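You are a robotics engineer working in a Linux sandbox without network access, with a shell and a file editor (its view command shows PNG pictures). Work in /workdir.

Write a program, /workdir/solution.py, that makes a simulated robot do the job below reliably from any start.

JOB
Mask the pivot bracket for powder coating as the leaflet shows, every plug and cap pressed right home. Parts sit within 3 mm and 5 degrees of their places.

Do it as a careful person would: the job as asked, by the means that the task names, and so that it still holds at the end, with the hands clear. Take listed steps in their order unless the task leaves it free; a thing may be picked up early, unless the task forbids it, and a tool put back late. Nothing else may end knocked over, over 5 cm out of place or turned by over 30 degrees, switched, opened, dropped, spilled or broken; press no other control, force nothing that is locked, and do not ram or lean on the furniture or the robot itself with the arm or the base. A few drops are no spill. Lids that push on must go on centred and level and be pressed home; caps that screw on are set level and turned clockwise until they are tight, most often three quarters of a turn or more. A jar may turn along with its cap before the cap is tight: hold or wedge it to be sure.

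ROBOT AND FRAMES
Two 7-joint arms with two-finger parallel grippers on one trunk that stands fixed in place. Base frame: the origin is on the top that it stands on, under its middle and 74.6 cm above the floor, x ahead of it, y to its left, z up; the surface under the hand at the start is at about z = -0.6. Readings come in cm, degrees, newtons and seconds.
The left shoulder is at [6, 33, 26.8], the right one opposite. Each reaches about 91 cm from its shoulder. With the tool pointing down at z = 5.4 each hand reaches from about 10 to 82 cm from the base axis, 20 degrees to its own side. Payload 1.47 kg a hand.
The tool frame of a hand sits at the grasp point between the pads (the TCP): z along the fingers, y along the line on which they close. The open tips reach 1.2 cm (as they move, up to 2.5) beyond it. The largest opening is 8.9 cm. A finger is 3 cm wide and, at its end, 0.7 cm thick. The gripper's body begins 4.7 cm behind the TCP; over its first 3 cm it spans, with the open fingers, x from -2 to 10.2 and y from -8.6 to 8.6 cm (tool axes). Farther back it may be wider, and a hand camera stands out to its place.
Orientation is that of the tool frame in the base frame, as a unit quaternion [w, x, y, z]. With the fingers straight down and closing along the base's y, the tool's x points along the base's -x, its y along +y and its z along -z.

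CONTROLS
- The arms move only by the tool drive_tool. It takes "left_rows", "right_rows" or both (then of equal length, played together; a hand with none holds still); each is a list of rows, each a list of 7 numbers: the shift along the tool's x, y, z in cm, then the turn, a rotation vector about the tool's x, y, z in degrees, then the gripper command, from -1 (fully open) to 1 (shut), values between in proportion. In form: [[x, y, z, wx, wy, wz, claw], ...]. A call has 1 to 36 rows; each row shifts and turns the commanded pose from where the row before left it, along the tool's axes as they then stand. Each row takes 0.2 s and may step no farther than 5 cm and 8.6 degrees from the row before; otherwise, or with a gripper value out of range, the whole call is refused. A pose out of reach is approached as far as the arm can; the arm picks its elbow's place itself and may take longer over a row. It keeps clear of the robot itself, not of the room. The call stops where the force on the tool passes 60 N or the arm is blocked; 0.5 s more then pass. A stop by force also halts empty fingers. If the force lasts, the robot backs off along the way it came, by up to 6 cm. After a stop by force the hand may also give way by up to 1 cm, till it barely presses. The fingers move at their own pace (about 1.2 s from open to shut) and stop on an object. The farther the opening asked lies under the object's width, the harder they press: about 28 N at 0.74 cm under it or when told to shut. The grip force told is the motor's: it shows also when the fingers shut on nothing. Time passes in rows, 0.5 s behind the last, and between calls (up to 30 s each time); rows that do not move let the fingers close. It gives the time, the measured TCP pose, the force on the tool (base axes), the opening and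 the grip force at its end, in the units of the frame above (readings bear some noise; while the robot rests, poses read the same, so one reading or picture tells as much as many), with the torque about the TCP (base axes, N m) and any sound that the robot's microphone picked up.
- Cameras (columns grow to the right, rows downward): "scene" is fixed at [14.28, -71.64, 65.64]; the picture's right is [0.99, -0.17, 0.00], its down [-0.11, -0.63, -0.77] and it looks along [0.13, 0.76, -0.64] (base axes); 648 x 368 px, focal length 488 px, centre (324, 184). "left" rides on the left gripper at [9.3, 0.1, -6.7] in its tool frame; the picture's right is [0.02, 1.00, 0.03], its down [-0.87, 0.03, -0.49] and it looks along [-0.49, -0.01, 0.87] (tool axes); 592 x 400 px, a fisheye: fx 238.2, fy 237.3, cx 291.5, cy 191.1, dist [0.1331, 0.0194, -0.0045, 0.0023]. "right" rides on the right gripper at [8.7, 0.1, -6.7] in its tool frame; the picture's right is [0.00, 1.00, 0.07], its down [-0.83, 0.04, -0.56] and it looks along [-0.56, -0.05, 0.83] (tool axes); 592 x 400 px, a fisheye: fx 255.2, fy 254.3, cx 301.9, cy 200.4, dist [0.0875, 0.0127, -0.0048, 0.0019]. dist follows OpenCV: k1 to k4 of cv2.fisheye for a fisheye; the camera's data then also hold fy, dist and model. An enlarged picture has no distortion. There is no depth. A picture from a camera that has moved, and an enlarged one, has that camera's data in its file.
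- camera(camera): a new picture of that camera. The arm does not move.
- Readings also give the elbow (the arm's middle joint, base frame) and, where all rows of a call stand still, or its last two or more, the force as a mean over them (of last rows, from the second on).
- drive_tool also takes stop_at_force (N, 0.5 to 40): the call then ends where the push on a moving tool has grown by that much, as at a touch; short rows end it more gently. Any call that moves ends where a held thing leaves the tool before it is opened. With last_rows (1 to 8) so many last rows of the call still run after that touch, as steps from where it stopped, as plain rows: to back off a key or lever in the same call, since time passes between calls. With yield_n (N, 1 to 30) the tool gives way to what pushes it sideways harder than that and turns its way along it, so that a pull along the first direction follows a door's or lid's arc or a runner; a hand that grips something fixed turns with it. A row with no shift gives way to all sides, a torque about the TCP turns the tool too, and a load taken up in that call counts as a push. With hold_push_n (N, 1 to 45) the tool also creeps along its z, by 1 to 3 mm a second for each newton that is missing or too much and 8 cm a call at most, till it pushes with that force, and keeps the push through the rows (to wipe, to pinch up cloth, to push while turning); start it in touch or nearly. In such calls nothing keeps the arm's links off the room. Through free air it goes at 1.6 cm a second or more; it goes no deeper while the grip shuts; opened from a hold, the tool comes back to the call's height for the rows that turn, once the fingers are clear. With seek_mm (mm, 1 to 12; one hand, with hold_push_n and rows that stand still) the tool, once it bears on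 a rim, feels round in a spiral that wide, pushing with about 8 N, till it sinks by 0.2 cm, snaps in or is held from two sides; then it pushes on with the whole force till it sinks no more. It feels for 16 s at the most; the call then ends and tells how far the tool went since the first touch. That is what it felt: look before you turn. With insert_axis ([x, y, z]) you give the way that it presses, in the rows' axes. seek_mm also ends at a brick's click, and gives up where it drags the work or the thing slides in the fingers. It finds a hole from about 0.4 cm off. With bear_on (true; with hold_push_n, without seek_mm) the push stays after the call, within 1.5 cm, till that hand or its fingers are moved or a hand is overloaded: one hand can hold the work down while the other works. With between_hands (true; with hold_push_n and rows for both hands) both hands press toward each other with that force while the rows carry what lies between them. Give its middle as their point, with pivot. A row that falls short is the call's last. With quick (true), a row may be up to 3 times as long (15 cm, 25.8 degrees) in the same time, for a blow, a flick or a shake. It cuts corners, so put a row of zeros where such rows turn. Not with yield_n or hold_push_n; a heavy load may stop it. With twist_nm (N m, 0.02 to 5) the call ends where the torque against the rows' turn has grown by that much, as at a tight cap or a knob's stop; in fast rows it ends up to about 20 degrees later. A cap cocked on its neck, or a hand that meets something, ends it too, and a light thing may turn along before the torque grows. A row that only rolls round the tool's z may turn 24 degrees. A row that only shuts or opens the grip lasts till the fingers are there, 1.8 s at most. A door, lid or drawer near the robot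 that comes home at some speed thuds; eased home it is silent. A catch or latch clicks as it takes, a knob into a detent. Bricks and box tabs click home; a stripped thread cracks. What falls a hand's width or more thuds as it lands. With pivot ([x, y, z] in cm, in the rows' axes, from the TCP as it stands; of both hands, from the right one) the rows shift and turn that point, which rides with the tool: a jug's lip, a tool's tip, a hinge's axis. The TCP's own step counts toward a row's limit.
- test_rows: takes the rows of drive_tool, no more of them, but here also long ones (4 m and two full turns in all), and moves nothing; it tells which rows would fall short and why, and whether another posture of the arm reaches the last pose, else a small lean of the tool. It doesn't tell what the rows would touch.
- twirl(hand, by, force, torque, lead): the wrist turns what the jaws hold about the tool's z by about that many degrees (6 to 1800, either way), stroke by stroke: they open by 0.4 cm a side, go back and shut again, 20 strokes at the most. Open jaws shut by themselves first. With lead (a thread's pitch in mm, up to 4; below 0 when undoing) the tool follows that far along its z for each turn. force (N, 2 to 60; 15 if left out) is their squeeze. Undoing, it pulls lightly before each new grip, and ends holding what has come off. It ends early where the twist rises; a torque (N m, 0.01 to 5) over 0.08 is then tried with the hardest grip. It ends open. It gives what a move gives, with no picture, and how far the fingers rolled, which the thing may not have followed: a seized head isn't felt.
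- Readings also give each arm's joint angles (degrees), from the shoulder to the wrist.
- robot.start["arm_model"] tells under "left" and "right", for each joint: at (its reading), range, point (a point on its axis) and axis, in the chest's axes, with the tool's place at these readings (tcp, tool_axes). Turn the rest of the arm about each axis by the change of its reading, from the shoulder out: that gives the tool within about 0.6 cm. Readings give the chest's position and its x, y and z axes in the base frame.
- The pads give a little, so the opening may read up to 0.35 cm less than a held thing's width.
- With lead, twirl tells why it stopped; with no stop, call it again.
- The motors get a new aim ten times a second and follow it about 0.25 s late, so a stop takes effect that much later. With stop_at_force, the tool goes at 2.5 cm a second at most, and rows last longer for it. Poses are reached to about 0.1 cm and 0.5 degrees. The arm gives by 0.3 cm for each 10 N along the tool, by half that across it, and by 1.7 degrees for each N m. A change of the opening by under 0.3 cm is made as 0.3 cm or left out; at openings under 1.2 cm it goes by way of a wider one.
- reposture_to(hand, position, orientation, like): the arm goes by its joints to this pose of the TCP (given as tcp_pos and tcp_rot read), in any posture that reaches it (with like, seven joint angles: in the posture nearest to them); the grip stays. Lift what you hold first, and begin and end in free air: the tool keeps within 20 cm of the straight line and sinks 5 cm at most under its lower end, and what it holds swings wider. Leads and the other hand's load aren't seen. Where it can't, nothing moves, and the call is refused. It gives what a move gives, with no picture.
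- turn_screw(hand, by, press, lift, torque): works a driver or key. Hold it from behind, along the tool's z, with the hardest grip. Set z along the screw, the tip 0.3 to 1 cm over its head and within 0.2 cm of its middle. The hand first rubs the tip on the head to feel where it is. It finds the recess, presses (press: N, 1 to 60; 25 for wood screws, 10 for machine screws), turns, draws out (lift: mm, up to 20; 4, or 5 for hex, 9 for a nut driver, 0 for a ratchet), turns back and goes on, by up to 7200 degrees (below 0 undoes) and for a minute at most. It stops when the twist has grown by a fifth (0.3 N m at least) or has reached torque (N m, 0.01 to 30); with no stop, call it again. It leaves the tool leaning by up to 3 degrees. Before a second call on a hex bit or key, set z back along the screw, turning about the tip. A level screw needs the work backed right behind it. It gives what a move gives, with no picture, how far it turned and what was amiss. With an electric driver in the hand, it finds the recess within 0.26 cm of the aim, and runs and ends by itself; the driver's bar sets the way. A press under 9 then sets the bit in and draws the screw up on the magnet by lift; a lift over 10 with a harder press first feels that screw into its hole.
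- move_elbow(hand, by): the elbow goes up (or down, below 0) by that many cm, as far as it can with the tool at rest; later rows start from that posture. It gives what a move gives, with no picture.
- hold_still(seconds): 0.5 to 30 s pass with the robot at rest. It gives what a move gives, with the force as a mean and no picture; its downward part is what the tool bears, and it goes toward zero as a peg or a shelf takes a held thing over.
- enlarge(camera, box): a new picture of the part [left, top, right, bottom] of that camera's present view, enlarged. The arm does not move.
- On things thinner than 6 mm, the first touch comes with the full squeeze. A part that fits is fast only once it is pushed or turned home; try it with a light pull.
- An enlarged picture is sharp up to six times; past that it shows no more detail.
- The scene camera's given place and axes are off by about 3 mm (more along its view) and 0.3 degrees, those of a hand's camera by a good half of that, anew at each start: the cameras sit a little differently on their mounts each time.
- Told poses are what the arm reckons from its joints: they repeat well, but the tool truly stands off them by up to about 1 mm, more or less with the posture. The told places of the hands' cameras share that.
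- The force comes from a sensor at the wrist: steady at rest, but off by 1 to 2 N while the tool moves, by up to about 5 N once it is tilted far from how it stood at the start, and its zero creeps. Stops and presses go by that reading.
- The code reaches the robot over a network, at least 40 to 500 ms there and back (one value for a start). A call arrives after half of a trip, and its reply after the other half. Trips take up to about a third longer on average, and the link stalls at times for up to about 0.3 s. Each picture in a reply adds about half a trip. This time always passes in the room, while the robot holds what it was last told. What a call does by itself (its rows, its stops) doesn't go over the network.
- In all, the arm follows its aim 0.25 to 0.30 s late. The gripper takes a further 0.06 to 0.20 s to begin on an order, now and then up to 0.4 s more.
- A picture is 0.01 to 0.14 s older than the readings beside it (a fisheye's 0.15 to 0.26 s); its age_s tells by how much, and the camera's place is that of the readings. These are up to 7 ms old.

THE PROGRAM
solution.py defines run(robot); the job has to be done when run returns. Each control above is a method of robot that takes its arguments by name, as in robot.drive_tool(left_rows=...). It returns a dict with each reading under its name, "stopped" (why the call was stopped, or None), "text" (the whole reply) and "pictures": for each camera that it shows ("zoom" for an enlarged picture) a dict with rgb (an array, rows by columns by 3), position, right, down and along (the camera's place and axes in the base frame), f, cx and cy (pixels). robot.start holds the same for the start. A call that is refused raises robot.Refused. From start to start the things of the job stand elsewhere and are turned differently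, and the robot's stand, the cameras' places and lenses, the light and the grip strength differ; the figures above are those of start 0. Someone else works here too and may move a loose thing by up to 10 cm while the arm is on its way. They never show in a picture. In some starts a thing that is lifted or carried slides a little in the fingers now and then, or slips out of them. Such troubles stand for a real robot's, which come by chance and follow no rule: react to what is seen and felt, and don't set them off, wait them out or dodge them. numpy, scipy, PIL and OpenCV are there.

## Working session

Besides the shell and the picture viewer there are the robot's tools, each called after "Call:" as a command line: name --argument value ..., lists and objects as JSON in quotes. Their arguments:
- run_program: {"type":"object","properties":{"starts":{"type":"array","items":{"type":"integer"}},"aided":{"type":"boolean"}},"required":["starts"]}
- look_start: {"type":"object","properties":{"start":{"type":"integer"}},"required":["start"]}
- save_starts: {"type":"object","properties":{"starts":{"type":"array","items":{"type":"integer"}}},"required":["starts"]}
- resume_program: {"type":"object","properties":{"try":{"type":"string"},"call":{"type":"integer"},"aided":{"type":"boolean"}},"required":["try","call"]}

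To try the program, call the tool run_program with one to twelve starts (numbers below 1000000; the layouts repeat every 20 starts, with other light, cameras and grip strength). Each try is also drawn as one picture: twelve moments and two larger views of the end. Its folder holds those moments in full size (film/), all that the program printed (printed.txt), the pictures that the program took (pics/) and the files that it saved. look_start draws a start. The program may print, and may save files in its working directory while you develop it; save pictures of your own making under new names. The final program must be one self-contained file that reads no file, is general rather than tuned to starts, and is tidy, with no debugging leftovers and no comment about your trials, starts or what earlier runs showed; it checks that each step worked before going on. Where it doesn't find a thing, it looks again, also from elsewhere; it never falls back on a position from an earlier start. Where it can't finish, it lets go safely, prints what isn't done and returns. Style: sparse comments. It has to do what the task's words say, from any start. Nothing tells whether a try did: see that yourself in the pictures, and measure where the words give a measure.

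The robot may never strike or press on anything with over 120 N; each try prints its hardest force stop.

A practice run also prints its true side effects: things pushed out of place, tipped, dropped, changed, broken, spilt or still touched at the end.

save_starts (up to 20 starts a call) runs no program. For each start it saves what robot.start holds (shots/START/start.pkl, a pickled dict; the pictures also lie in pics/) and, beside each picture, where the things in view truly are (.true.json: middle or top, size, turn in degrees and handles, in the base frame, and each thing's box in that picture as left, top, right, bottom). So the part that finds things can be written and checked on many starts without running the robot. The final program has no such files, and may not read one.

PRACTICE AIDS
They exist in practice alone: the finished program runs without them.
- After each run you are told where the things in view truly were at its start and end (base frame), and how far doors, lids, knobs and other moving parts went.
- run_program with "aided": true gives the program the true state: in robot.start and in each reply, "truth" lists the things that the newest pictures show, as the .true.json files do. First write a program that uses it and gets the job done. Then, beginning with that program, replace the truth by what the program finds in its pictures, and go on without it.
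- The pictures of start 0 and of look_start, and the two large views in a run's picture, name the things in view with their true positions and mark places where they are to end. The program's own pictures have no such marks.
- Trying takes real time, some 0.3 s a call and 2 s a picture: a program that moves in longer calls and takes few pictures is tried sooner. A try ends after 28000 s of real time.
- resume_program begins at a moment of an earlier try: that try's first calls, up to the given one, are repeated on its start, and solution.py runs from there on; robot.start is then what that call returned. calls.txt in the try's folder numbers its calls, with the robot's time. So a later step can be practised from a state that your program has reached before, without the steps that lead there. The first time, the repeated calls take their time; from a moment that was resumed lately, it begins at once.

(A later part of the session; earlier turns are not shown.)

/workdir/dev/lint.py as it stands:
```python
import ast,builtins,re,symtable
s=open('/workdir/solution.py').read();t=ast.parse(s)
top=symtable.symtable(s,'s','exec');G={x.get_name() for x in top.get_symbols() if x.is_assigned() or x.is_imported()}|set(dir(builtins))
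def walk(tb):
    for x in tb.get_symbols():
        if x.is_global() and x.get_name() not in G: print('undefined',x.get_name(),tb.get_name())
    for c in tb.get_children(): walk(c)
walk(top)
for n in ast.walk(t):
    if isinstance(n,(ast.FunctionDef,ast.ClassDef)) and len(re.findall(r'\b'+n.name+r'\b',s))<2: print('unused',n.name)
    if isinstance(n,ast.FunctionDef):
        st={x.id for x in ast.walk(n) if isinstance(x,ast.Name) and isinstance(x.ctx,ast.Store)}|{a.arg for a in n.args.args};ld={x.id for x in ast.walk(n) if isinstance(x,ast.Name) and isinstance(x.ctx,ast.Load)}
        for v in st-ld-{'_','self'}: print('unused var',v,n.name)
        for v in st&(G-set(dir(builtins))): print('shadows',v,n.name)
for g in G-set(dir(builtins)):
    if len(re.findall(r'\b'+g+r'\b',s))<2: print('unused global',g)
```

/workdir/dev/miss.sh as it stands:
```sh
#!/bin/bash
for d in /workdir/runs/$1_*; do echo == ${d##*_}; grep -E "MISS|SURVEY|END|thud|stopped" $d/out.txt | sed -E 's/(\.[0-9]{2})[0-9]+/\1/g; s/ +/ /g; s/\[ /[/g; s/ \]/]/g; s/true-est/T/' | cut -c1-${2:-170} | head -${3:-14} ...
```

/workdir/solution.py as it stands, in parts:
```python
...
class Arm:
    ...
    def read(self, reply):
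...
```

Call:
run_program --starts '[40,41,42,43,44,45,46,47,48,49]'

```text
start 40: the program ran to its end; ended at 961 s after 908 calls; force stops 1, the hardest at 60 N; side effects: none; picture: runs/023_start40/film.png
truly, at the start (base frame, cm): medium masking plug middle [30.1, 33.6, 1.7], turned 82.0 degrees; medium masking plug middle [33.2, 29.0, 1.7], turned 137.0 degrees; large masking plug middle [40.1, 40.7, 1.1], turned 110.0 degrees; small masking plug middle [22.5, 35.0, 1.7], turned -147.0 degrees; small masking plug middle [25.6, 30.5, 1.7], turned 156.0 degrees; small masking plug middle [28.6, 25.9, 1.7], turned -22.0 degrees; small masking plug middle [17.9, 31.9, 1.7], turned 41.0 degrees; small masking plug middle [21.0, 27.4, 1.7], turned -6.0 degrees; thin masking cap middle [30.6, -23.7, 2.6], turned -138.0 degrees; thin masking cap middle [30.9, -29.2, 1.9], turned 174.0 degrees; thin masking cap middle [24.4, -28.6, 2.6], turned -19.0 degrees; thin masking cap middle [26.9, -31.5, 2.6], turned 11.0 degrees; wide masking cap middle [29.0, -18.7, 2.9], turned -9.0 degrees; wide masking cap middle [20.5, -24.3, 2.2], turned -49.0 degrees; leaflet middle [60.2, 1.1, 12.7], turned -81.0 degrees; plug board middle [25.6, 30.5, 0.3], turned -56.0 degrees
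truly, at the end (base frame, cm): medium masking plug middle [37.7, -8.2, 5.6], turned -89.0 degrees; medium masking plug middle [36.7, 11.0, 5.6], turned 93.0 degrees; large masking plug middle [36.1, 1.3, 4.1], turned 5.0 degrees; small masking plug middle [32.0, -8.9, 2.3], turned -86.0 degrees; small masking plug middle [31.0, 11.1, 2.3], turned -159.0 degrees; small masking plug middle [31.1, 1.1, 2.3], turned -22.0 degrees; small masking plug middle [41.5, -2.9, 8.3], turned 71.0 degrees; small masking plug middle [41.1, 6.1, 8.3], turned 54.0 degrees; thin masking cap middle [36.3, -3.7, 3.2], turned -49.0 degrees; thin masking cap middle [31.5, -3.9, 3.2], turned 153.0 degrees; thin masking cap middle [31.0, 6.1, 3.2], turned -16.0 degrees; thin masking cap middle [35.8, 6.3, 3.3], turned 146.0 degrees; wide masking cap middle [40.8, 12.1, 9.5], turned 23.0 degrees; wide masking cap middle [41.8, -8.9, 9.6], turned -57.0 degrees; plug board middle [25.6, 30.5, 0.3], turned -56.0 degrees; peg board middle [26.5, -26.4, 0.8], turned -70.0 degrees

start 41: the program ran to its end; ended at 1197 s after 964 calls; force stops 1, the hardest at 60 N; side effects: none; picture: runs/023_start41/film.png
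truly, at the start (base frame, cm): medium masking plug middle [28.4, 11.1, 2.1], turned 80.0 degrees; medium masking plug middle [24.9, 6.8, 2.1], turned -95.0 degrees; large masking plug middle [40.4, 26.1, 1.5], turned 86.0 degrees; small masking plug middle [27.5, 18.8, 2.1], turned -177.0 degrees; small masking plug middle [24.1, 14.5, 2.1], turned -68.0 degrees; small masking plug middle [20.6, 10.2, 2.1], turned -52.0 degrees; small masking plug middle [23.2, 22.2, 2.1], turned 113.0 degrees; small masking plug middle [19.8, 17.9, 2.1], turned 79.0 degrees; thin masking cap middle [35.9, -40.0, 2.3], turned 158.0 degrees; thin masking cap middle [32.9, -45.8, 3.0], turned -84.0 degrees; thin masking cap middle [27.2, -39.5, 2.3], turned -140.0 degrees; thin masking cap middle [28.0, -47.8, 3.0], turned -75.0 degrees; wide masking cap middle [32.6, -37.3, 3.3], turned 150.0 degrees; wide masking cap middle [29.6, -35.9, 3.3], turned 168.0 degrees; plug board middle [24.1, 14.5, 0.8], turned -129.0 degrees; leaflet middle [65.6, 3.3, 13.1], turned -92.0 degrees
truly, at the end (base frame, cm): medium masking plug middle [40.9, -2.5, 6.1], turned 95.0 degrees; medium masking plug middle [42.7, -21.6, 6.1], turned -85.0 degrees; large masking plug middle [40.7, -12.2, 4.5], turned -3.0 degrees; small masking plug middle [35.7, -12.6, 2.7], turned 168.0 degrees; small masking plug middle [37.0, -22.5, 2.7], turned -82.0 degrees; small masking plug middle [45.5, -7.2, 8.7], turned -52.0 degrees; small masking plug middle [35.2, -2.6, 2.7], turned 172.0 degrees; small masking plug middle [46.3, -16.2, 8.7], turned 123.0 degrees; thin masking cap middle [35.5, -7.6, 3.6], turned 155.0 degrees; thin masking cap middle [40.2, -7.2, 3.6], turned 126.0 degrees; thin masking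 cap middle [36.4, -17.6, 3.6], turned 153.0 degrees; thin masking cap middle [41.2, -17.2, 3.7], turned 180.0 degrees; wide masking cap middle [44.9, -1.2, 9.9], turned -89.0 degrees; wide masking cap middle [46.9, -22.1, 9.9], turned -161.0 degrees; peg board middle [31.0, -41.1, 1.3], turned -89.0 degrees; plug board middle [24.1, 14.5, 0.8], turned -129.0 degrees

start 42: the program ran to its end; ended at 1064 s after 955 calls; force stops 0; side effects: none; picture: runs/023_start42/film.png
truly, at the start (base frame, cm): medium masking plug middle [40.8, 27.5, 1.9], turned 128.0 degrees; medium masking plug middle [46.8, 15.0, 0.7], turned 53.0 degrees; large masking plug middle [54.1, 26.9, 1.3], turned -19.0 degrees; small masking plug middle [35.0, 32.7, 1.9], turned 58.0 degrees; small masking plug middle [35.3, 27.2, 1.9], turned -13.0 degrees; small masking plug middle [35.6, 21.7, 1.9], turned -176.0 degrees; small masking plug middle [38.9, 39.8, 0.4], turned 88.0 degrees; small masking plug middle [29.8, 26.8, 1.9], turned 97.0 degrees; thin masking cap middle [26.9, -35.5, 2.1], turned -109.0 degrees; thin masking cap middle [30.6, -39.5, 2.1], turned 162.0 degrees; thin masking cap middle [22.7, -31.2, 2.8], turned 96.0 degrees; thin masking cap middle [20.5, -37.4, 2.1], turned 47.0 degrees; wide masking cap middle [29.1, -30.5, 2.4], turned 22.0 degrees; wide masking cap middle [26.9, -27.1, 3.1], turned -109.0 degrees; leaflet middle [58.0, -14.5, 12.9], turned -100.0 degrees; plug board middle [35.3, 27.2, 0.5], turned -86.0 degrees
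truly, at the end (base frame, cm): medium masking plug middle [37.5, 8.0, 5.8], turned 89.0 degrees; medium masking plug middle [37.1, -11.2, 5.8], turned 89.0 degrees; large masking plug middle [36.2, -1.6, 4.3], turned -124.0 degrees; small masking plug middle [31.4, -11.5, 2.5], turned -12.0 degrees; small masking plug middle [31.8, 8.5, 2.5], turned -89.0 degrees; small masking plug middle [31.2, -1.5, 2.5], turned 140.0 degrees; small masking plug middle [41.3, -6.2, 8.5], turned -162.0 degrees; small masking plug middle [41.5, 2.8, 8.5], turned 82.0 degrees; thin masking cap middle [31.5, 3.5, 3.4], turned 145.0 degrees; thin masking cap middle [36.1, -6.6, 3.4], turned 163.0 degrees; thin masking cap middle [36.3, 3.4, 3.4], turned -10.0 degrees; thin masking cap middle [31.3, -6.5, 3.4], turned 121.0 degrees; wide masking cap middle [41.2, -12.2, 9.7], turned 117.0 degrees; wide masking cap middle [41.6, 8.8, 9.7], turned -6.0 degrees; peg board middle [26.7, -33.3, 1.0], turned -100.0 degrees; plug board middle [35.3, 27.2, 0.5], turned -86.0 degrees

start 43: the program ran to its end; ended at 1241 s after 949 calls; force stops 1, the hardest at 60 N; side effects: none; picture: runs/023_start43/film.png
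truly, at the start (base frame, cm): medium masking plug middle [40.3, 29.9, 2.1], turned -18.0 degrees; medium masking plug middle [41.1, 24.5, 2.1], turned 53.0 degrees; large masking plug middle [39.4, 35.3, 2.1], turned -121.0 degrees; small masking plug middle [34.0, 34.5, 2.1], turned 45.0 degrees; small masking plug middle [34.8, 29.0, 2.1], turned -150.0 degrees; small masking plug middle [35.7, 23.6, 2.1], turned 113.0 degrees; small masking plug middle [22.1, 41.0, 0.6], turned 110.0 degrees; small masking plug middle [29.4, 28.2, 2.1], turned 40.0 degrees; thin masking cap middle [24.4, -20.4, 2.3], turned -122.0 degrees; thin masking cap middle [20.1, -28.7, 3.0], turned 52.0 degrees; thin masking cap middle [17.4, -20.9, 3.0], turned -88.0 degrees; thin masking cap middle [16.3, -24.3, 3.0], turned 35.0 degrees; wide masking cap middle [22.7, -17.4, 3.3], turned 46.0 degrees; wide masking cap middle [17.0, -15.3, 3.3], turned 0.0 degrees; leaflet middle [58.8, -11.7, 13.1], turned -91.0 degrees; offcuts tub middle [72.7, 45.0, 4.7], turned -108.0 degrees
truly, at the end (base frame, cm): medium masking plug middle [36.2, -7.8, 6.0], turned -97.0 degrees; medium masking plug middle [38.7, 11.2, 6.0], turned 82.0 degrees; large masking plug middle [36.3, 1.9, 4.5], turned 121.0 degrees; small masking plug middle [33.1, 12.4, 2.7], turned -62.0 degrees; small masking plug middle [30.5, -7.4, 2.7], turned 134.0 degrees; small masking plug middle [31.4, 2.6, 2.7], turned 68.0 degrees; small masking plug middle [40.9, -3.3, 8.7], turned -138.0 degrees; small masking plug middle [42.1, 5.6, 8.7], turned 25.0 degrees; thin masking cap middle [30.9, -2.5, 3.6], turned 103.0 degrees; thin masking cap middle [32.2, 7.5, 3.6], turned 21.0 degrees; thin masking cap middle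 [37.0, 6.8, 3.6], turned 106.0 degrees; thin masking cap middle [35.7, -3.1, 3.6], turned 111.0 degrees; wide masking cap middle [42.9, 11.6, 9.9], turned -58.0 degrees; wide masking cap middle [40.1, -9.2, 10.0], turned -60.0 degrees; plug board middle [34.8, 29.0, 0.7], turned -81.0 degrees; peg board middle [19.5, -21.0, 1.2], turned -96.0 degrees

start 44: the program ran to its end; ended at 983 s after 862 calls; force stops 0; side effects: none; picture: runs/023_start44/film.png
truly, at the start (base frame, cm): medium masking plug middle [26.9, 12.2, 2.1], turned 5.0 degrees; medium masking plug middle [27.3, 6.7, 2.1], turned 157.0 degrees; large masking plug middle [35.9, 30.5, 1.5], turned -144.0 degrees; small masking plug middle [21.0, 17.2, 2.1], turned -145.0 degrees; small masking plug middle [21.4, 11.8, 2.1], turned 66.0 degrees; small masking plug middle [21.8, 6.3, 2.1], turned 80.0 degrees; small masking plug middle [15.5, 16.8, 2.1], turned -60.0 degrees; small masking plug middle [15.9, 11.4, 2.1], turned -175.0 degrees; thin masking cap middle [28.6, -41.7, 3.0], turned -31.0 degrees; thin masking cap middle [42.6, -42.6, 0.5], turned -147.0 degrees; thin masking cap middle [24.8, -41.2, 3.0], turned -176.0 degrees; thin masking cap middle [20.7, -48.2, 3.0], turned -46.0 degrees; wide masking cap middle [27.9, -37.5, 3.3], turned -39.0 degrees; wide masking cap middle [22.6, -37.4, 3.3], turned 9.0 degrees; plug board middle [21.4, 11.8, 0.8], turned -86.0 degrees; peg board middle [25.9, -42.5, 1.3], turned -101.0 degrees
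truly, at the end (base frame, cm): medium masking plug middle [37.6, -20.5, 6.1], turned -87.0 degrees; medium masking plug middle [36.9, -1.3, 6.1], turned 92.0 degrees; large masking plug middle [36.2, -11.0, 4.7], turned 110.0 degrees; small masking plug middle [31.1, -1.1, 2.8], turned -130.0 degrees; small masking plug middle [31.9, -21.1, 2.8], turned 51.0 degrees; small masking plug middle [31.2, -11.1, 2.8], turned 80.0 degrees; small masking plug middle [41.5, -15.2, 8.7], turned 0.0 degrees; small masking plug middle [41.2, -6.3, 8.7], turned -129.0 degrees; thin masking cap middle [35.9, -6.0, 3.6], turned 74.0 degrees; thin masking cap middle [31.6, -16.1, 3.6], turned -165.0 degrees; thin masking cap middle [36.3, -16.0, 3.6], turned -27.0 degrees; thin masking cap middle [31.2, -6.2, 3.6], turned 28.0 degrees; wide masking cap middle [40.9, -0.3, 9.9], turned -23.0 degrees; wide masking cap middle [41.8, -21.2, 9.9], turned -6.0 degrees; peg board middle [25.9, -42.5, 1.3], turned -101.0 degrees; leaflet middle [60.9, -21.6, 13.1], turned -94.0 degrees

start 45: the program ran to its end; ended at 1272 s after 1113 calls; force stops 0; side effects: none; picture: runs/023_start45/film.png
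truly, at the start (base frame, cm): medium masking plug middle [43.6, 19.3, 1.9], turned 6.0 degrees; medium masking plug middle [45.3, 9.7, 0.7], turned 34.0 degrees; large masking plug middle [44.1, 24.8, 1.9], turned 31.0 degrees; small masking plug middle [38.6, 25.3, 1.9], turned -142.0 degrees; small masking plug middle [38.1, 19.8, 1.9], turned 41.0 degrees; small masking plug middle [27.8, 11.0, 0.5], turned -41.0 degrees; small masking plug middle [28.3, 34.3, 0.5], turned 126.0 degrees; small masking plug middle [32.6, 20.2, 1.9], turned 39.0 degrees; thin masking cap middle [32.0, -38.5, 0.3], turned -107.0 degrees; thin masking cap middle [23.9, -41.4, 2.8], turned -115.0 degrees; thin masking cap middle [21.1, -37.0, 2.8], turned 131.0 degrees; thin masking cap middle [17.4, -38.1, 2.8], turned 93.0 degrees; wide masking cap middle [27.2, -33.7, 3.1], turned -103.0 degrees; wide masking cap middle [25.7, -29.2, 3.1], turned 9.0 degrees; plug board middle [38.1, 19.8, 0.6], turned -95.0 degrees; leaflet middle [60.3, -5.1, 12.9], turned -92.0 degrees
truly, at the end (base frame, cm): medium masking plug middle [38.7, 0.5, 5.9], turned -99.0 degrees; medium masking plug middle [35.7, -18.5, 5.9], turned 80.0 degrees; large masking plug middle [36.1, -8.8, 4.5], turned -74.0 degrees; small masking plug middle [31.1, -8.0, 2.6], turned 158.0 degrees; small masking plug middle [29.9, -17.9, 2.5], turned -29.0 degrees; small masking plug middle [40.5, -14.1, 8.6], turned 131.0 degrees; small masking plug middle [41.9, -5.2, 8.5], turned -123.0 degrees; small masking plug middle [33.1, 1.8, 2.5], turned -36.0 degrees; thin masking cap middle [30.5, -13.0, 3.4], turned 138.0 degrees; thin masking cap middle [32.1, -3.1, 3.4], turned -146.0 degrees; thin masking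 cap middle [35.3, -13.7, 3.5], turned 35.0 degrees; thin masking cap middle [36.9, -3.9, 3.5], turned -12.0 degrees; wide masking cap middle [42.9, 0.7, 9.7], turned 4.0 degrees; wide masking cap middle [39.5, -20.0, 9.8], turned -6.0 degrees; peg board middle [24.0, -36.8, 1.1], turned -126.0 degrees; plug board middle [38.1, 19.8, 0.6], turned -95.0 degrees

start 46: the program ran to its end; ended at 1058 s after 966 calls; force stops 1, the hardest at 60 N; side effects: none; picture: runs/023_start46/film.png
truly, at the start (base frame, cm): medium masking plug middle [32.6, 17.7, 1.5], turned 65.0 degrees; medium masking plug middle [28.3, 14.3, 1.5], turned 51.0 degrees; large masking plug middle [47.1, 31.6, 0.9], turned -93.0 degrees; small masking plug middle [33.4, 25.5, 1.5], turned 8.0 degrees; small masking plug middle [29.1, 22.0, 1.5], turned 29.0 degrees; small masking plug middle [24.8, 18.5, 1.5], turned -160.0 degrees; small masking plug middle [45.6, 39.9, 0.1], turned -31.0 degrees; small masking plug middle [25.6, 26.3, 1.5], turned -76.0 degrees; thin masking cap middle [23.7, -20.1, 2.4], turned 48.0 degrees; thin masking cap middle [20.4, -24.0, 2.4], turned 61.0 degrees; thin masking cap middle [17.9, -19.3, 2.4], turned 172.0 degrees; thin masking cap middle [19.2, -33.9, -0.1], turned -118.0 degrees; wide masking cap middle [22.7, -15.2, 2.7], turned -84.0 degrees; wide masking cap middle [18.3, -12.8, 2.7], turned 130.0 degrees; leaflet middle [61.9, 2.6, 12.5], turned -100.0 degrees; plug board middle [29.1, 22.0, 0.1], turned -141.0 degrees
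truly, at the end (base frame, cm): medium masking plug middle [40.1, 3.9, 5.4], turned 80.0 degrees; medium masking plug middle [36.6, -15.0, 5.4], turned 80.0 degrees; large masking plug middle [37.2, -5.3, 3.9], turned 162.0 degrees; small masking plug middle [32.3, -4.4, 2.1], turned -50.0 degrees; small masking plug middle [30.9, -14.3, 2.1], turned -31.0 degrees; small masking plug middle [43.2, -1.8, 8.1], turned -145.0 degrees; small masking plug middle [41.5, -10.7, 8.1], turned -176.0 degrees; small masking plug middle [34.5, 5.4, 2.1], turned -47.0 degrees; thin masking cap middle [38.2, -0.4, 3.0], turned 153.0 degrees; thin masking cap middle [36.4, -10.2, 3.1], turned 151.0 degrees; thin masking cap middle [33.4, 0.5, 3.0], turned 97.0 degrees; thin masking cap middle [31.6, -9.4, 3.0], turned 106.0 degrees; wide masking cap middle [44.3, 4.1, 9.3], turned -114.0 degrees; wide masking cap middle [40.5, -16.6, 9.3], turned 85.0 degrees; plug board middle [29.0, 22.0, 0.1], turned -141.0 degrees; peg board middle [18.6, -19.9, 0.6], turned -102.0 degrees

start 47: the program ran to its end; ended at 1103 s after 981 calls; force stops 0; side effects: none; picture: runs/023_start47/film.png
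truly, at the start (base frame, cm): medium masking plug middle [25.6, 13.5, 1.5], turned 0.0 degrees; medium masking plug middle [24.9, 8.0, 1.5], turned 59.0 degrees; large masking plug middle [30.8, 21.1, 0.9], turned -136.0 degrees; small masking plug middle [20.8, 19.6, 1.5], turned -179.0 degrees; small masking plug middle [20.1, 14.2, 1.5], turned -175.0 degrees; small masking plug middle [19.4, 8.7, 1.5], turned 172.0 degrees; small masking plug middle [23.3, 35.0, 0.1], turned 90.0 degrees; small masking plug middle [14.6, 14.8, 1.5], turned -155.0 degrees; thin masking cap middle [42.1, -37.9, 2.4], turned -7.0 degrees; thin masking cap middle [43.4, -43.0, 2.4], turned 13.0 degrees; thin masking cap middle [35.0, -39.0, 1.7], turned 121.0 degrees; thin masking cap middle [35.4, -43.9, 1.7], turned 38.0 degrees; wide masking cap middle [41.5, -28.8, 2.7], turned 14.0 degrees; wide masking cap middle [34.7, -32.0, 2.7], turned 175.0 degrees; plug board middle [20.1, 14.2, 0.2], turned -97.0 degrees; peg board middle [38.9, -36.7, 0.7], turned -77.0 degrees
truly, at the end (base frame, cm): medium masking plug middle [40.6, 2.2, 5.5], turned -80.0 degrees; medium masking plug middle [43.9, -16.7, 5.5], turned -93.0 degrees; large masking plug middle [41.1, -7.5, 3.9], turned 149.0 degrees; small masking plug middle [36.2, -8.3, 2.1], turned -164.0 degrees; small masking plug middle [34.9, 1.6, 2.1], turned -130.0 degrees; small masking plug middle [38.3, -18.1, 2.1], turned 172.0 degrees; small masking plug middle [47.0, -11.0, 8.1], turned -148.0 degrees; small masking plug middle [45.5, -2.2, 8.1], turned 160.0 degrees; thin masking cap middle [40.3, -2.5, 3.0], turned 82.0 degrees; thin masking cap middle [42.0, -12.4, 3.0], turned 103.0 degrees; thin masking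 cap middle [35.6, -3.4, 3.2], turned 126.0 degrees; thin masking cap middle [37.3, -13.2, 3.1], turned 161.0 degrees; wide masking cap middle [48.1, -16.9, 9.3], turned 73.0 degrees; wide masking cap middle [44.5, 3.8, 9.3], turned -124.0 degrees; peg board middle [38.9, -36.7, 0.7], turned -77.0 degrees; offcuts tub middle [56.0, 50.2, 3.9], turned -104.0 degrees

start 48: the program ran to its end; ended at 1022 s after 962 calls; force stops 0; side effects: none; picture: runs/023_start48/film.png
truly, at the start (base frame, cm): medium masking plug middle [35.1, 34.1, 2.1], turned -162.0 degrees; medium masking plug middle [37.9, 29.4, 2.1], turned -54.0 degrees; large masking plug middle [32.3, 38.8, 2.1], turned -60.0 degrees; small masking plug middle [27.6, 36.0, 2.1], turned 141.0 degrees; small masking plug middle [30.4, 31.3, 2.1], turned 172.0 degrees; small masking plug middle [33.2, 26.6, 2.1], turned -139.0 degrees; small masking plug middle [22.8, 33.2, 2.1], turned -143.0 degrees; small masking plug middle [25.6, 28.5, 2.1], turned -67.0 degrees; thin masking cap middle [42.9, -31.0, 3.0], turned 135.0 degrees; thin masking cap middle [39.6, -36.2, 3.0], turned 158.0 degrees; thin masking cap middle [35.8, -28.4, 2.3], turned 162.0 degrees; thin masking cap middle [34.8, -33.2, 3.0], turned -176.0 degrees; wide masking cap middle [41.8, -27.5, 3.3], turned -130.0 degrees; wide masking cap middle [37.9, -24.5, 3.3], turned 83.0 degrees; leaflet middle [63.5, -0.3, 13.1], turned -81.0 degrees; plug board middle [30.4, 31.3, 0.8], turned -59.0 degrees
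truly, at the end (base frame, cm): medium masking plug middle [40.1, -9.5, 6.0], turned 104.0 degrees; medium masking plug middle [35.3, 9.1, 6.1], turned -75.0 degrees; large masking plug middle [36.6, -0.5, 4.6], turned -165.0 degrees; small masking plug middle [34.6, -11.3, 2.7], turned 24.0 degrees; small masking plug middle [29.6, 8.1, 2.8], turned 143.0 degrees; small masking plug middle [31.7, -1.7, 2.7], turned -170.0 degrees; small masking plug middle [42.7, -3.5, 8.7], turned -112.0 degrees; small masking plug middle [40.5, 5.2, 8.7], turned -37.0 degrees; thin masking cap middle [37.8, -5.3, 3.7], turned -105.0 degrees; thin masking cap middle [35.3, 4.4, 3.6], turned -143.0 degrees; thin masking cap middle [33.2, -6.5, 3.6], turned 148.0 degrees; thin masking cap middle [30.7, 3.2, 3.6], turned -116.0 degrees; wide masking cap middle [39.0, 11.0, 9.9], turned -125.0 degrees; wide masking cap middle [44.2, -9.3, 9.9], turned 143.0 degrees; plug board middle [30.4, 31.3, 0.8], turned -59.0 degrees; peg board middle [39.9, -30.4, 1.3], turned -100.0 degrees

start 49: the program ran to its end; ended at 1044 s after 1006 calls; force stops 1, the hardest at 60 N; side effects: none; picture: runs/023_start49/film.png
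truly, at the start (base frame, cm): medium masking plug middle [26.8, 25.4, 1.7], turned 25.0 degrees; medium masking plug middle [29.9, 20.9, 1.7], turned 120.0 degrees; large masking plug middle [23.7, 30.0, 1.7], turned 81.0 degrees; small masking plug middle [19.2, 26.9, 1.7], turned -7.0 degrees; small masking plug middle [22.3, 22.3, 1.7], turned -105.0 degrees; small masking plug middle [25.4, 17.8, 1.7], turned 2.0 degrees; small masking plug middle [5.1, 11.2, 0.2], turned 127.0 degrees; small masking plug middle [17.8, 19.2, 1.7], turned -142.0 degrees; thin masking cap middle [42.7, -42.0, 2.6], turned 139.0 degrees; thin masking cap middle [41.8, -46.4, 2.6], turned 165.0 degrees; thin masking cap middle [39.1, -41.9, 1.9], turned -34.0 degrees; thin masking cap middle [36.5, -45.4, 2.6], turned 13.0 degrees; wide masking cap middle [47.2, -36.2, 2.9], turned -67.0 degrees; wide masking cap middle [40.0, -34.0, 2.2], turned -35.0 degrees; peg board middle [42.5, -40.3, 0.8], turned -110.0 degrees; leaflet middle [59.5, 3.8, 12.7], turned -62.0 degrees
truly, at the end (base frame, cm): medium masking plug middle [39.2, -15.1, 5.6], turned -62.0 degrees; medium masking plug middle [29.5, 1.5, 5.6], turned 120.0 degrees; large masking plug middle [33.4, -7.4, 4.1], turned 81.0 degrees; small masking plug middle [24.4, -1.1, 2.3], turned 128.0 degrees; small masking plug middle [34.5, -18.3, 2.3], turned -1.0 degrees; small masking plug middle [29.1, -9.9, 2.3], turned 32.0 degrees; small masking plug middle [40.1, -8.7, 8.3], turned 110.0 degrees; small masking plug middle [35.6, -0.9, 8.3], turned -52.0 degrees; thin masking cap middle [30.9, -3.1, 3.2], turned -42.0 degrees; thin masking cap middle [35.9, -11.7, 3.2], turned -167.0 degrees; thin masking cap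 middle [31.8, -14.1, 3.2], turned -176.0 degrees; thin masking cap middle [26.7, -5.5, 3.2], turned 131.0 degrees; wide masking cap middle [32.6, 4.3, 9.5], turned 39.0 degrees; wide masking cap middle [43.2, -13.8, 9.5], turned 148.0 degrees; offcuts tub middle [38.1, 50.7, 4.4], turned -58.0 degrees; peg board middle [42.5, -40.3, 0.8], turned -110.0 degrees
```

```bash
cd /workdir; dev/miss.sh 023 130 | grep -v "heard: snap"; n=$(grep -n "PRESSED <stud \[-4.8  5" runs/023_start47/out.txt | cut -d: -f1); sed -n "$((n-14)),${n}p" runs/023_start47/out.txt | cut -c1-190
```

```text
== start40
 961 END 14 (<F [36.11 1.3 1.81] 3.0> <F [36.15 1.31 1.81] 2.7>) cpu 71 elbow 31.39
   inspects 14 picks 15  <F [62.   57.84 -0.59] -13.1> [2, 1, 5, 4, 2] 14s
== start41
1196 END 14 (<F [40.71 -12.23 2.24] 5.3> <F [40.75 -12.19 2.26] 5.1>) cpu 73 elbow 36.39
   inspects 16 picks 15  <F [64.62 45.94 -0.14] -23.1> [2, 1, 5, 4, 2] 13s
== start42
1064 END 14 (<F [36.27 -1.64 1.96] -1.0> <F [36.26 -1.56 2.] -1.0>) cpu 68 elbow 25.31
   inspects 15 picks 16  <F [64.91 50.72 -0.4 ] -35.6> [2, 1, 5, 4, 2] 13s
== start43
1241 END 14 (<F [36.39 1.88 2.2] -7.5> <F [36.35 1.98 2.26] -7.4>) cpu 77 elbow 31.19
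   inspects 14 picks 16  <F [72.69 45.09 -0.14] -18.1> [2, 1, 5, 6, 2] 12s
== start44
 983 END 14 (<F [36.14 -10.98 2.23] 2.2> <F [36.11 -10.97 2.2] 2.3>) cpu 64 elbow 33.69
   inspects 14 picks 15  <F [63.69 38.25 -0.2 ] -14.4> [2, 1, 5, 5, 2] 13s
== start45
 761 MISS in insert : the part has slid in the fingers | [37.12 -3.86 8.] 165.0 -19.93 [-47.9 -21. 99.5 145.5 5.6 23.4 -116.1] 1.2
 850 ! [] stopped in row 2 (right hand): the arm was blocked (arm near the robot's body); the comman F [-1.9 -1.9 3.1]
1272 END 14 (<F [36.11 -8.83 1.99] -9.2> <F [36.09 -8.82 2.04] -9.3>) cpu 94 elbow 26.0
   inspects 19 picks 19  None [2, 1, 5, 5, 2] 14s
== start46
1058 END 14 (<F [37.16 -5.35 1.59] -10.4> <F [37.31 -5.24 1.57] -10.4>) cpu 72 elbow 30.61
   inspects 15 picks 16  <F [73.62 38.16 -0.83] 11.9> [2, 1, 5, 5, 1] 12s
== start47
1103 END 14 (<F [41.12 -7.41 1.54] 9.9> <F [41.19 -7.53 1.61] 9.7>) cpu 67 elbow 33.2
   inspects 22 picks 15  <F [55.72 49.97 -0.79] -13.1> [2, 1, 5, 4, 2] 11s
== start48
 874 MISS in pick : the part has slid in the fingers | [41.82 -27.57 8.21] 74.99 0 [-17.4 -5.8 26.4 150.1 4.4 35.1 -69.8] 1.73 0.3
1022 END 14 (<F [36.62 -0.46 2.19] 14.5> <F [36.58 -0.47 2.21] 14.3>) cpu 74 elbow 36.0
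   inspects 14 picks 15  <F [52.06 54.56 -0.19] 16.2> [2, 1, 5, 4, 2] 13s
== start49
 821 MISS in pick : the fingers met something | [39.19 -41.59 4.] 56.30 0.05 [-5.4 -0.8 -9.2 155.1 -0.1 25.7 -70.8] 3.67 0.0 ['pic
1044 END 14 (<F [33.45 -7.31 1.73] 30.5> <F [33.38 -7.37 1.68] 30.3>) cpu 84 elbow 33.5
   inspects 14 picks 16  <F [38.09 50.91 -0.72] 33.1> [2, 1, 5, 4, 2] 13s
 907   check dnose [ 0.02  0.02 -0.04] dback [-0.04  0.01 -0.  ] s0.62 w 1.32 13.3
 910  inspect < yaw 135 tilt -30 dheld [-0.03 -0.01 -0.02] dlean 0.0 s0.50 dframe [-0.07  0.01  0.  ] w 1.32 13.6 
 916   push 10 0.62/3 0.53/11 lat [ 0.11  0.01 -0.06] 3N
 916   check dnose [ 0.02  0.03 -0.04] dback [-0.05  0.02 -0.  ] s0.57 w 1.32 14.6
 918  inspect < yaw 135 tilt -30 dheld [-0.02  0.   -0.02] dlean -0.1 s0.46 dframe [-0.04 -0.   -0.  ] w 1.32 13.5 
 925   push 10 0.59/3 0.56/12 lat [ 0.04 -0.03 -0.02] 4N
 925   check dnose [ 0.17  0.08 -0.01] dback [-0.05  0.07  0.13] s0.54 w 1.32 13.0
 928  inspect < yaw 135 tilt -30 dheld [-0.06 -0.01 -0.08] dlean -0.1 s0.36 dframe [-0.07  0.01 -0.02] w 1.32 13.4 
 935   push 10 0.61/2 0.55/10 -0.01/3 lat [ 0.1  -0.07 -0.06] 3N
 935   check dnose [-0.28  0.04  0.02] dback [ 0.16  0.04 -0.19] s0.61 w 1.32 13.7
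 945   push 28 1.32/15 1.25/19 0.99/21 0.39/14 0.24/20 0.08/25 -0.17/22 lat [-0.13 -0.07  0.08] 6N
 951  seated True 
 959    ! ['heard: snap']  F [-3.5 -2.2 13.4]
 959   push 50 0.76/9 0.56/13 lat [-0.03 -0.02  0.  ] 3N
 961  PRESSED <stud [-4.8  5. ]> 
```

```bash
cd /workdir && ls src && cat src/*.py > solution.py && wc -l solution.py && python3 dev/lint.py; python3 -c "import ast;ast.parse(open('solution.py').read())"; grep -n "open(\|pickle\|imwrite\|print(" solution.py
```

```text
a_base.py
b_scene.py
c_parts.py
d_bench.py
e_plan.py
f_job.py
1819 solution.py
shadows x robust_step
shadows x fit_edges
shadows x calibrate
shadows y rectangle
shadows x rectangle
shadows x refine
unused run
shadows y squashed
shadows y read
shadows x read
shadows y unwind
shadows x unwind
shadows x residuals
shadows x misses
shadows x place
shadows x priors
shadows y find_furniture
shadows x find_furniture
shadows y board_tops
shadows x board_tops
shadows y grounds
shadows x grounds
shadows y __init__
shadows y free_goals
shadows x free_goals
shadows y picks
shadows y overview
shadows x overview
shadows y find_bracket
shadows y survey
shadows y look_closely
shadows x look_closely
shadows x moved
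shadows x misses
shadows x place
shadows y rim
unused global run
1812:        print('Not done: the bracket was not found.')
1819:            print('Not done: a %s has no %s pressed home.' % (seat.name, seat.kind.name))
```

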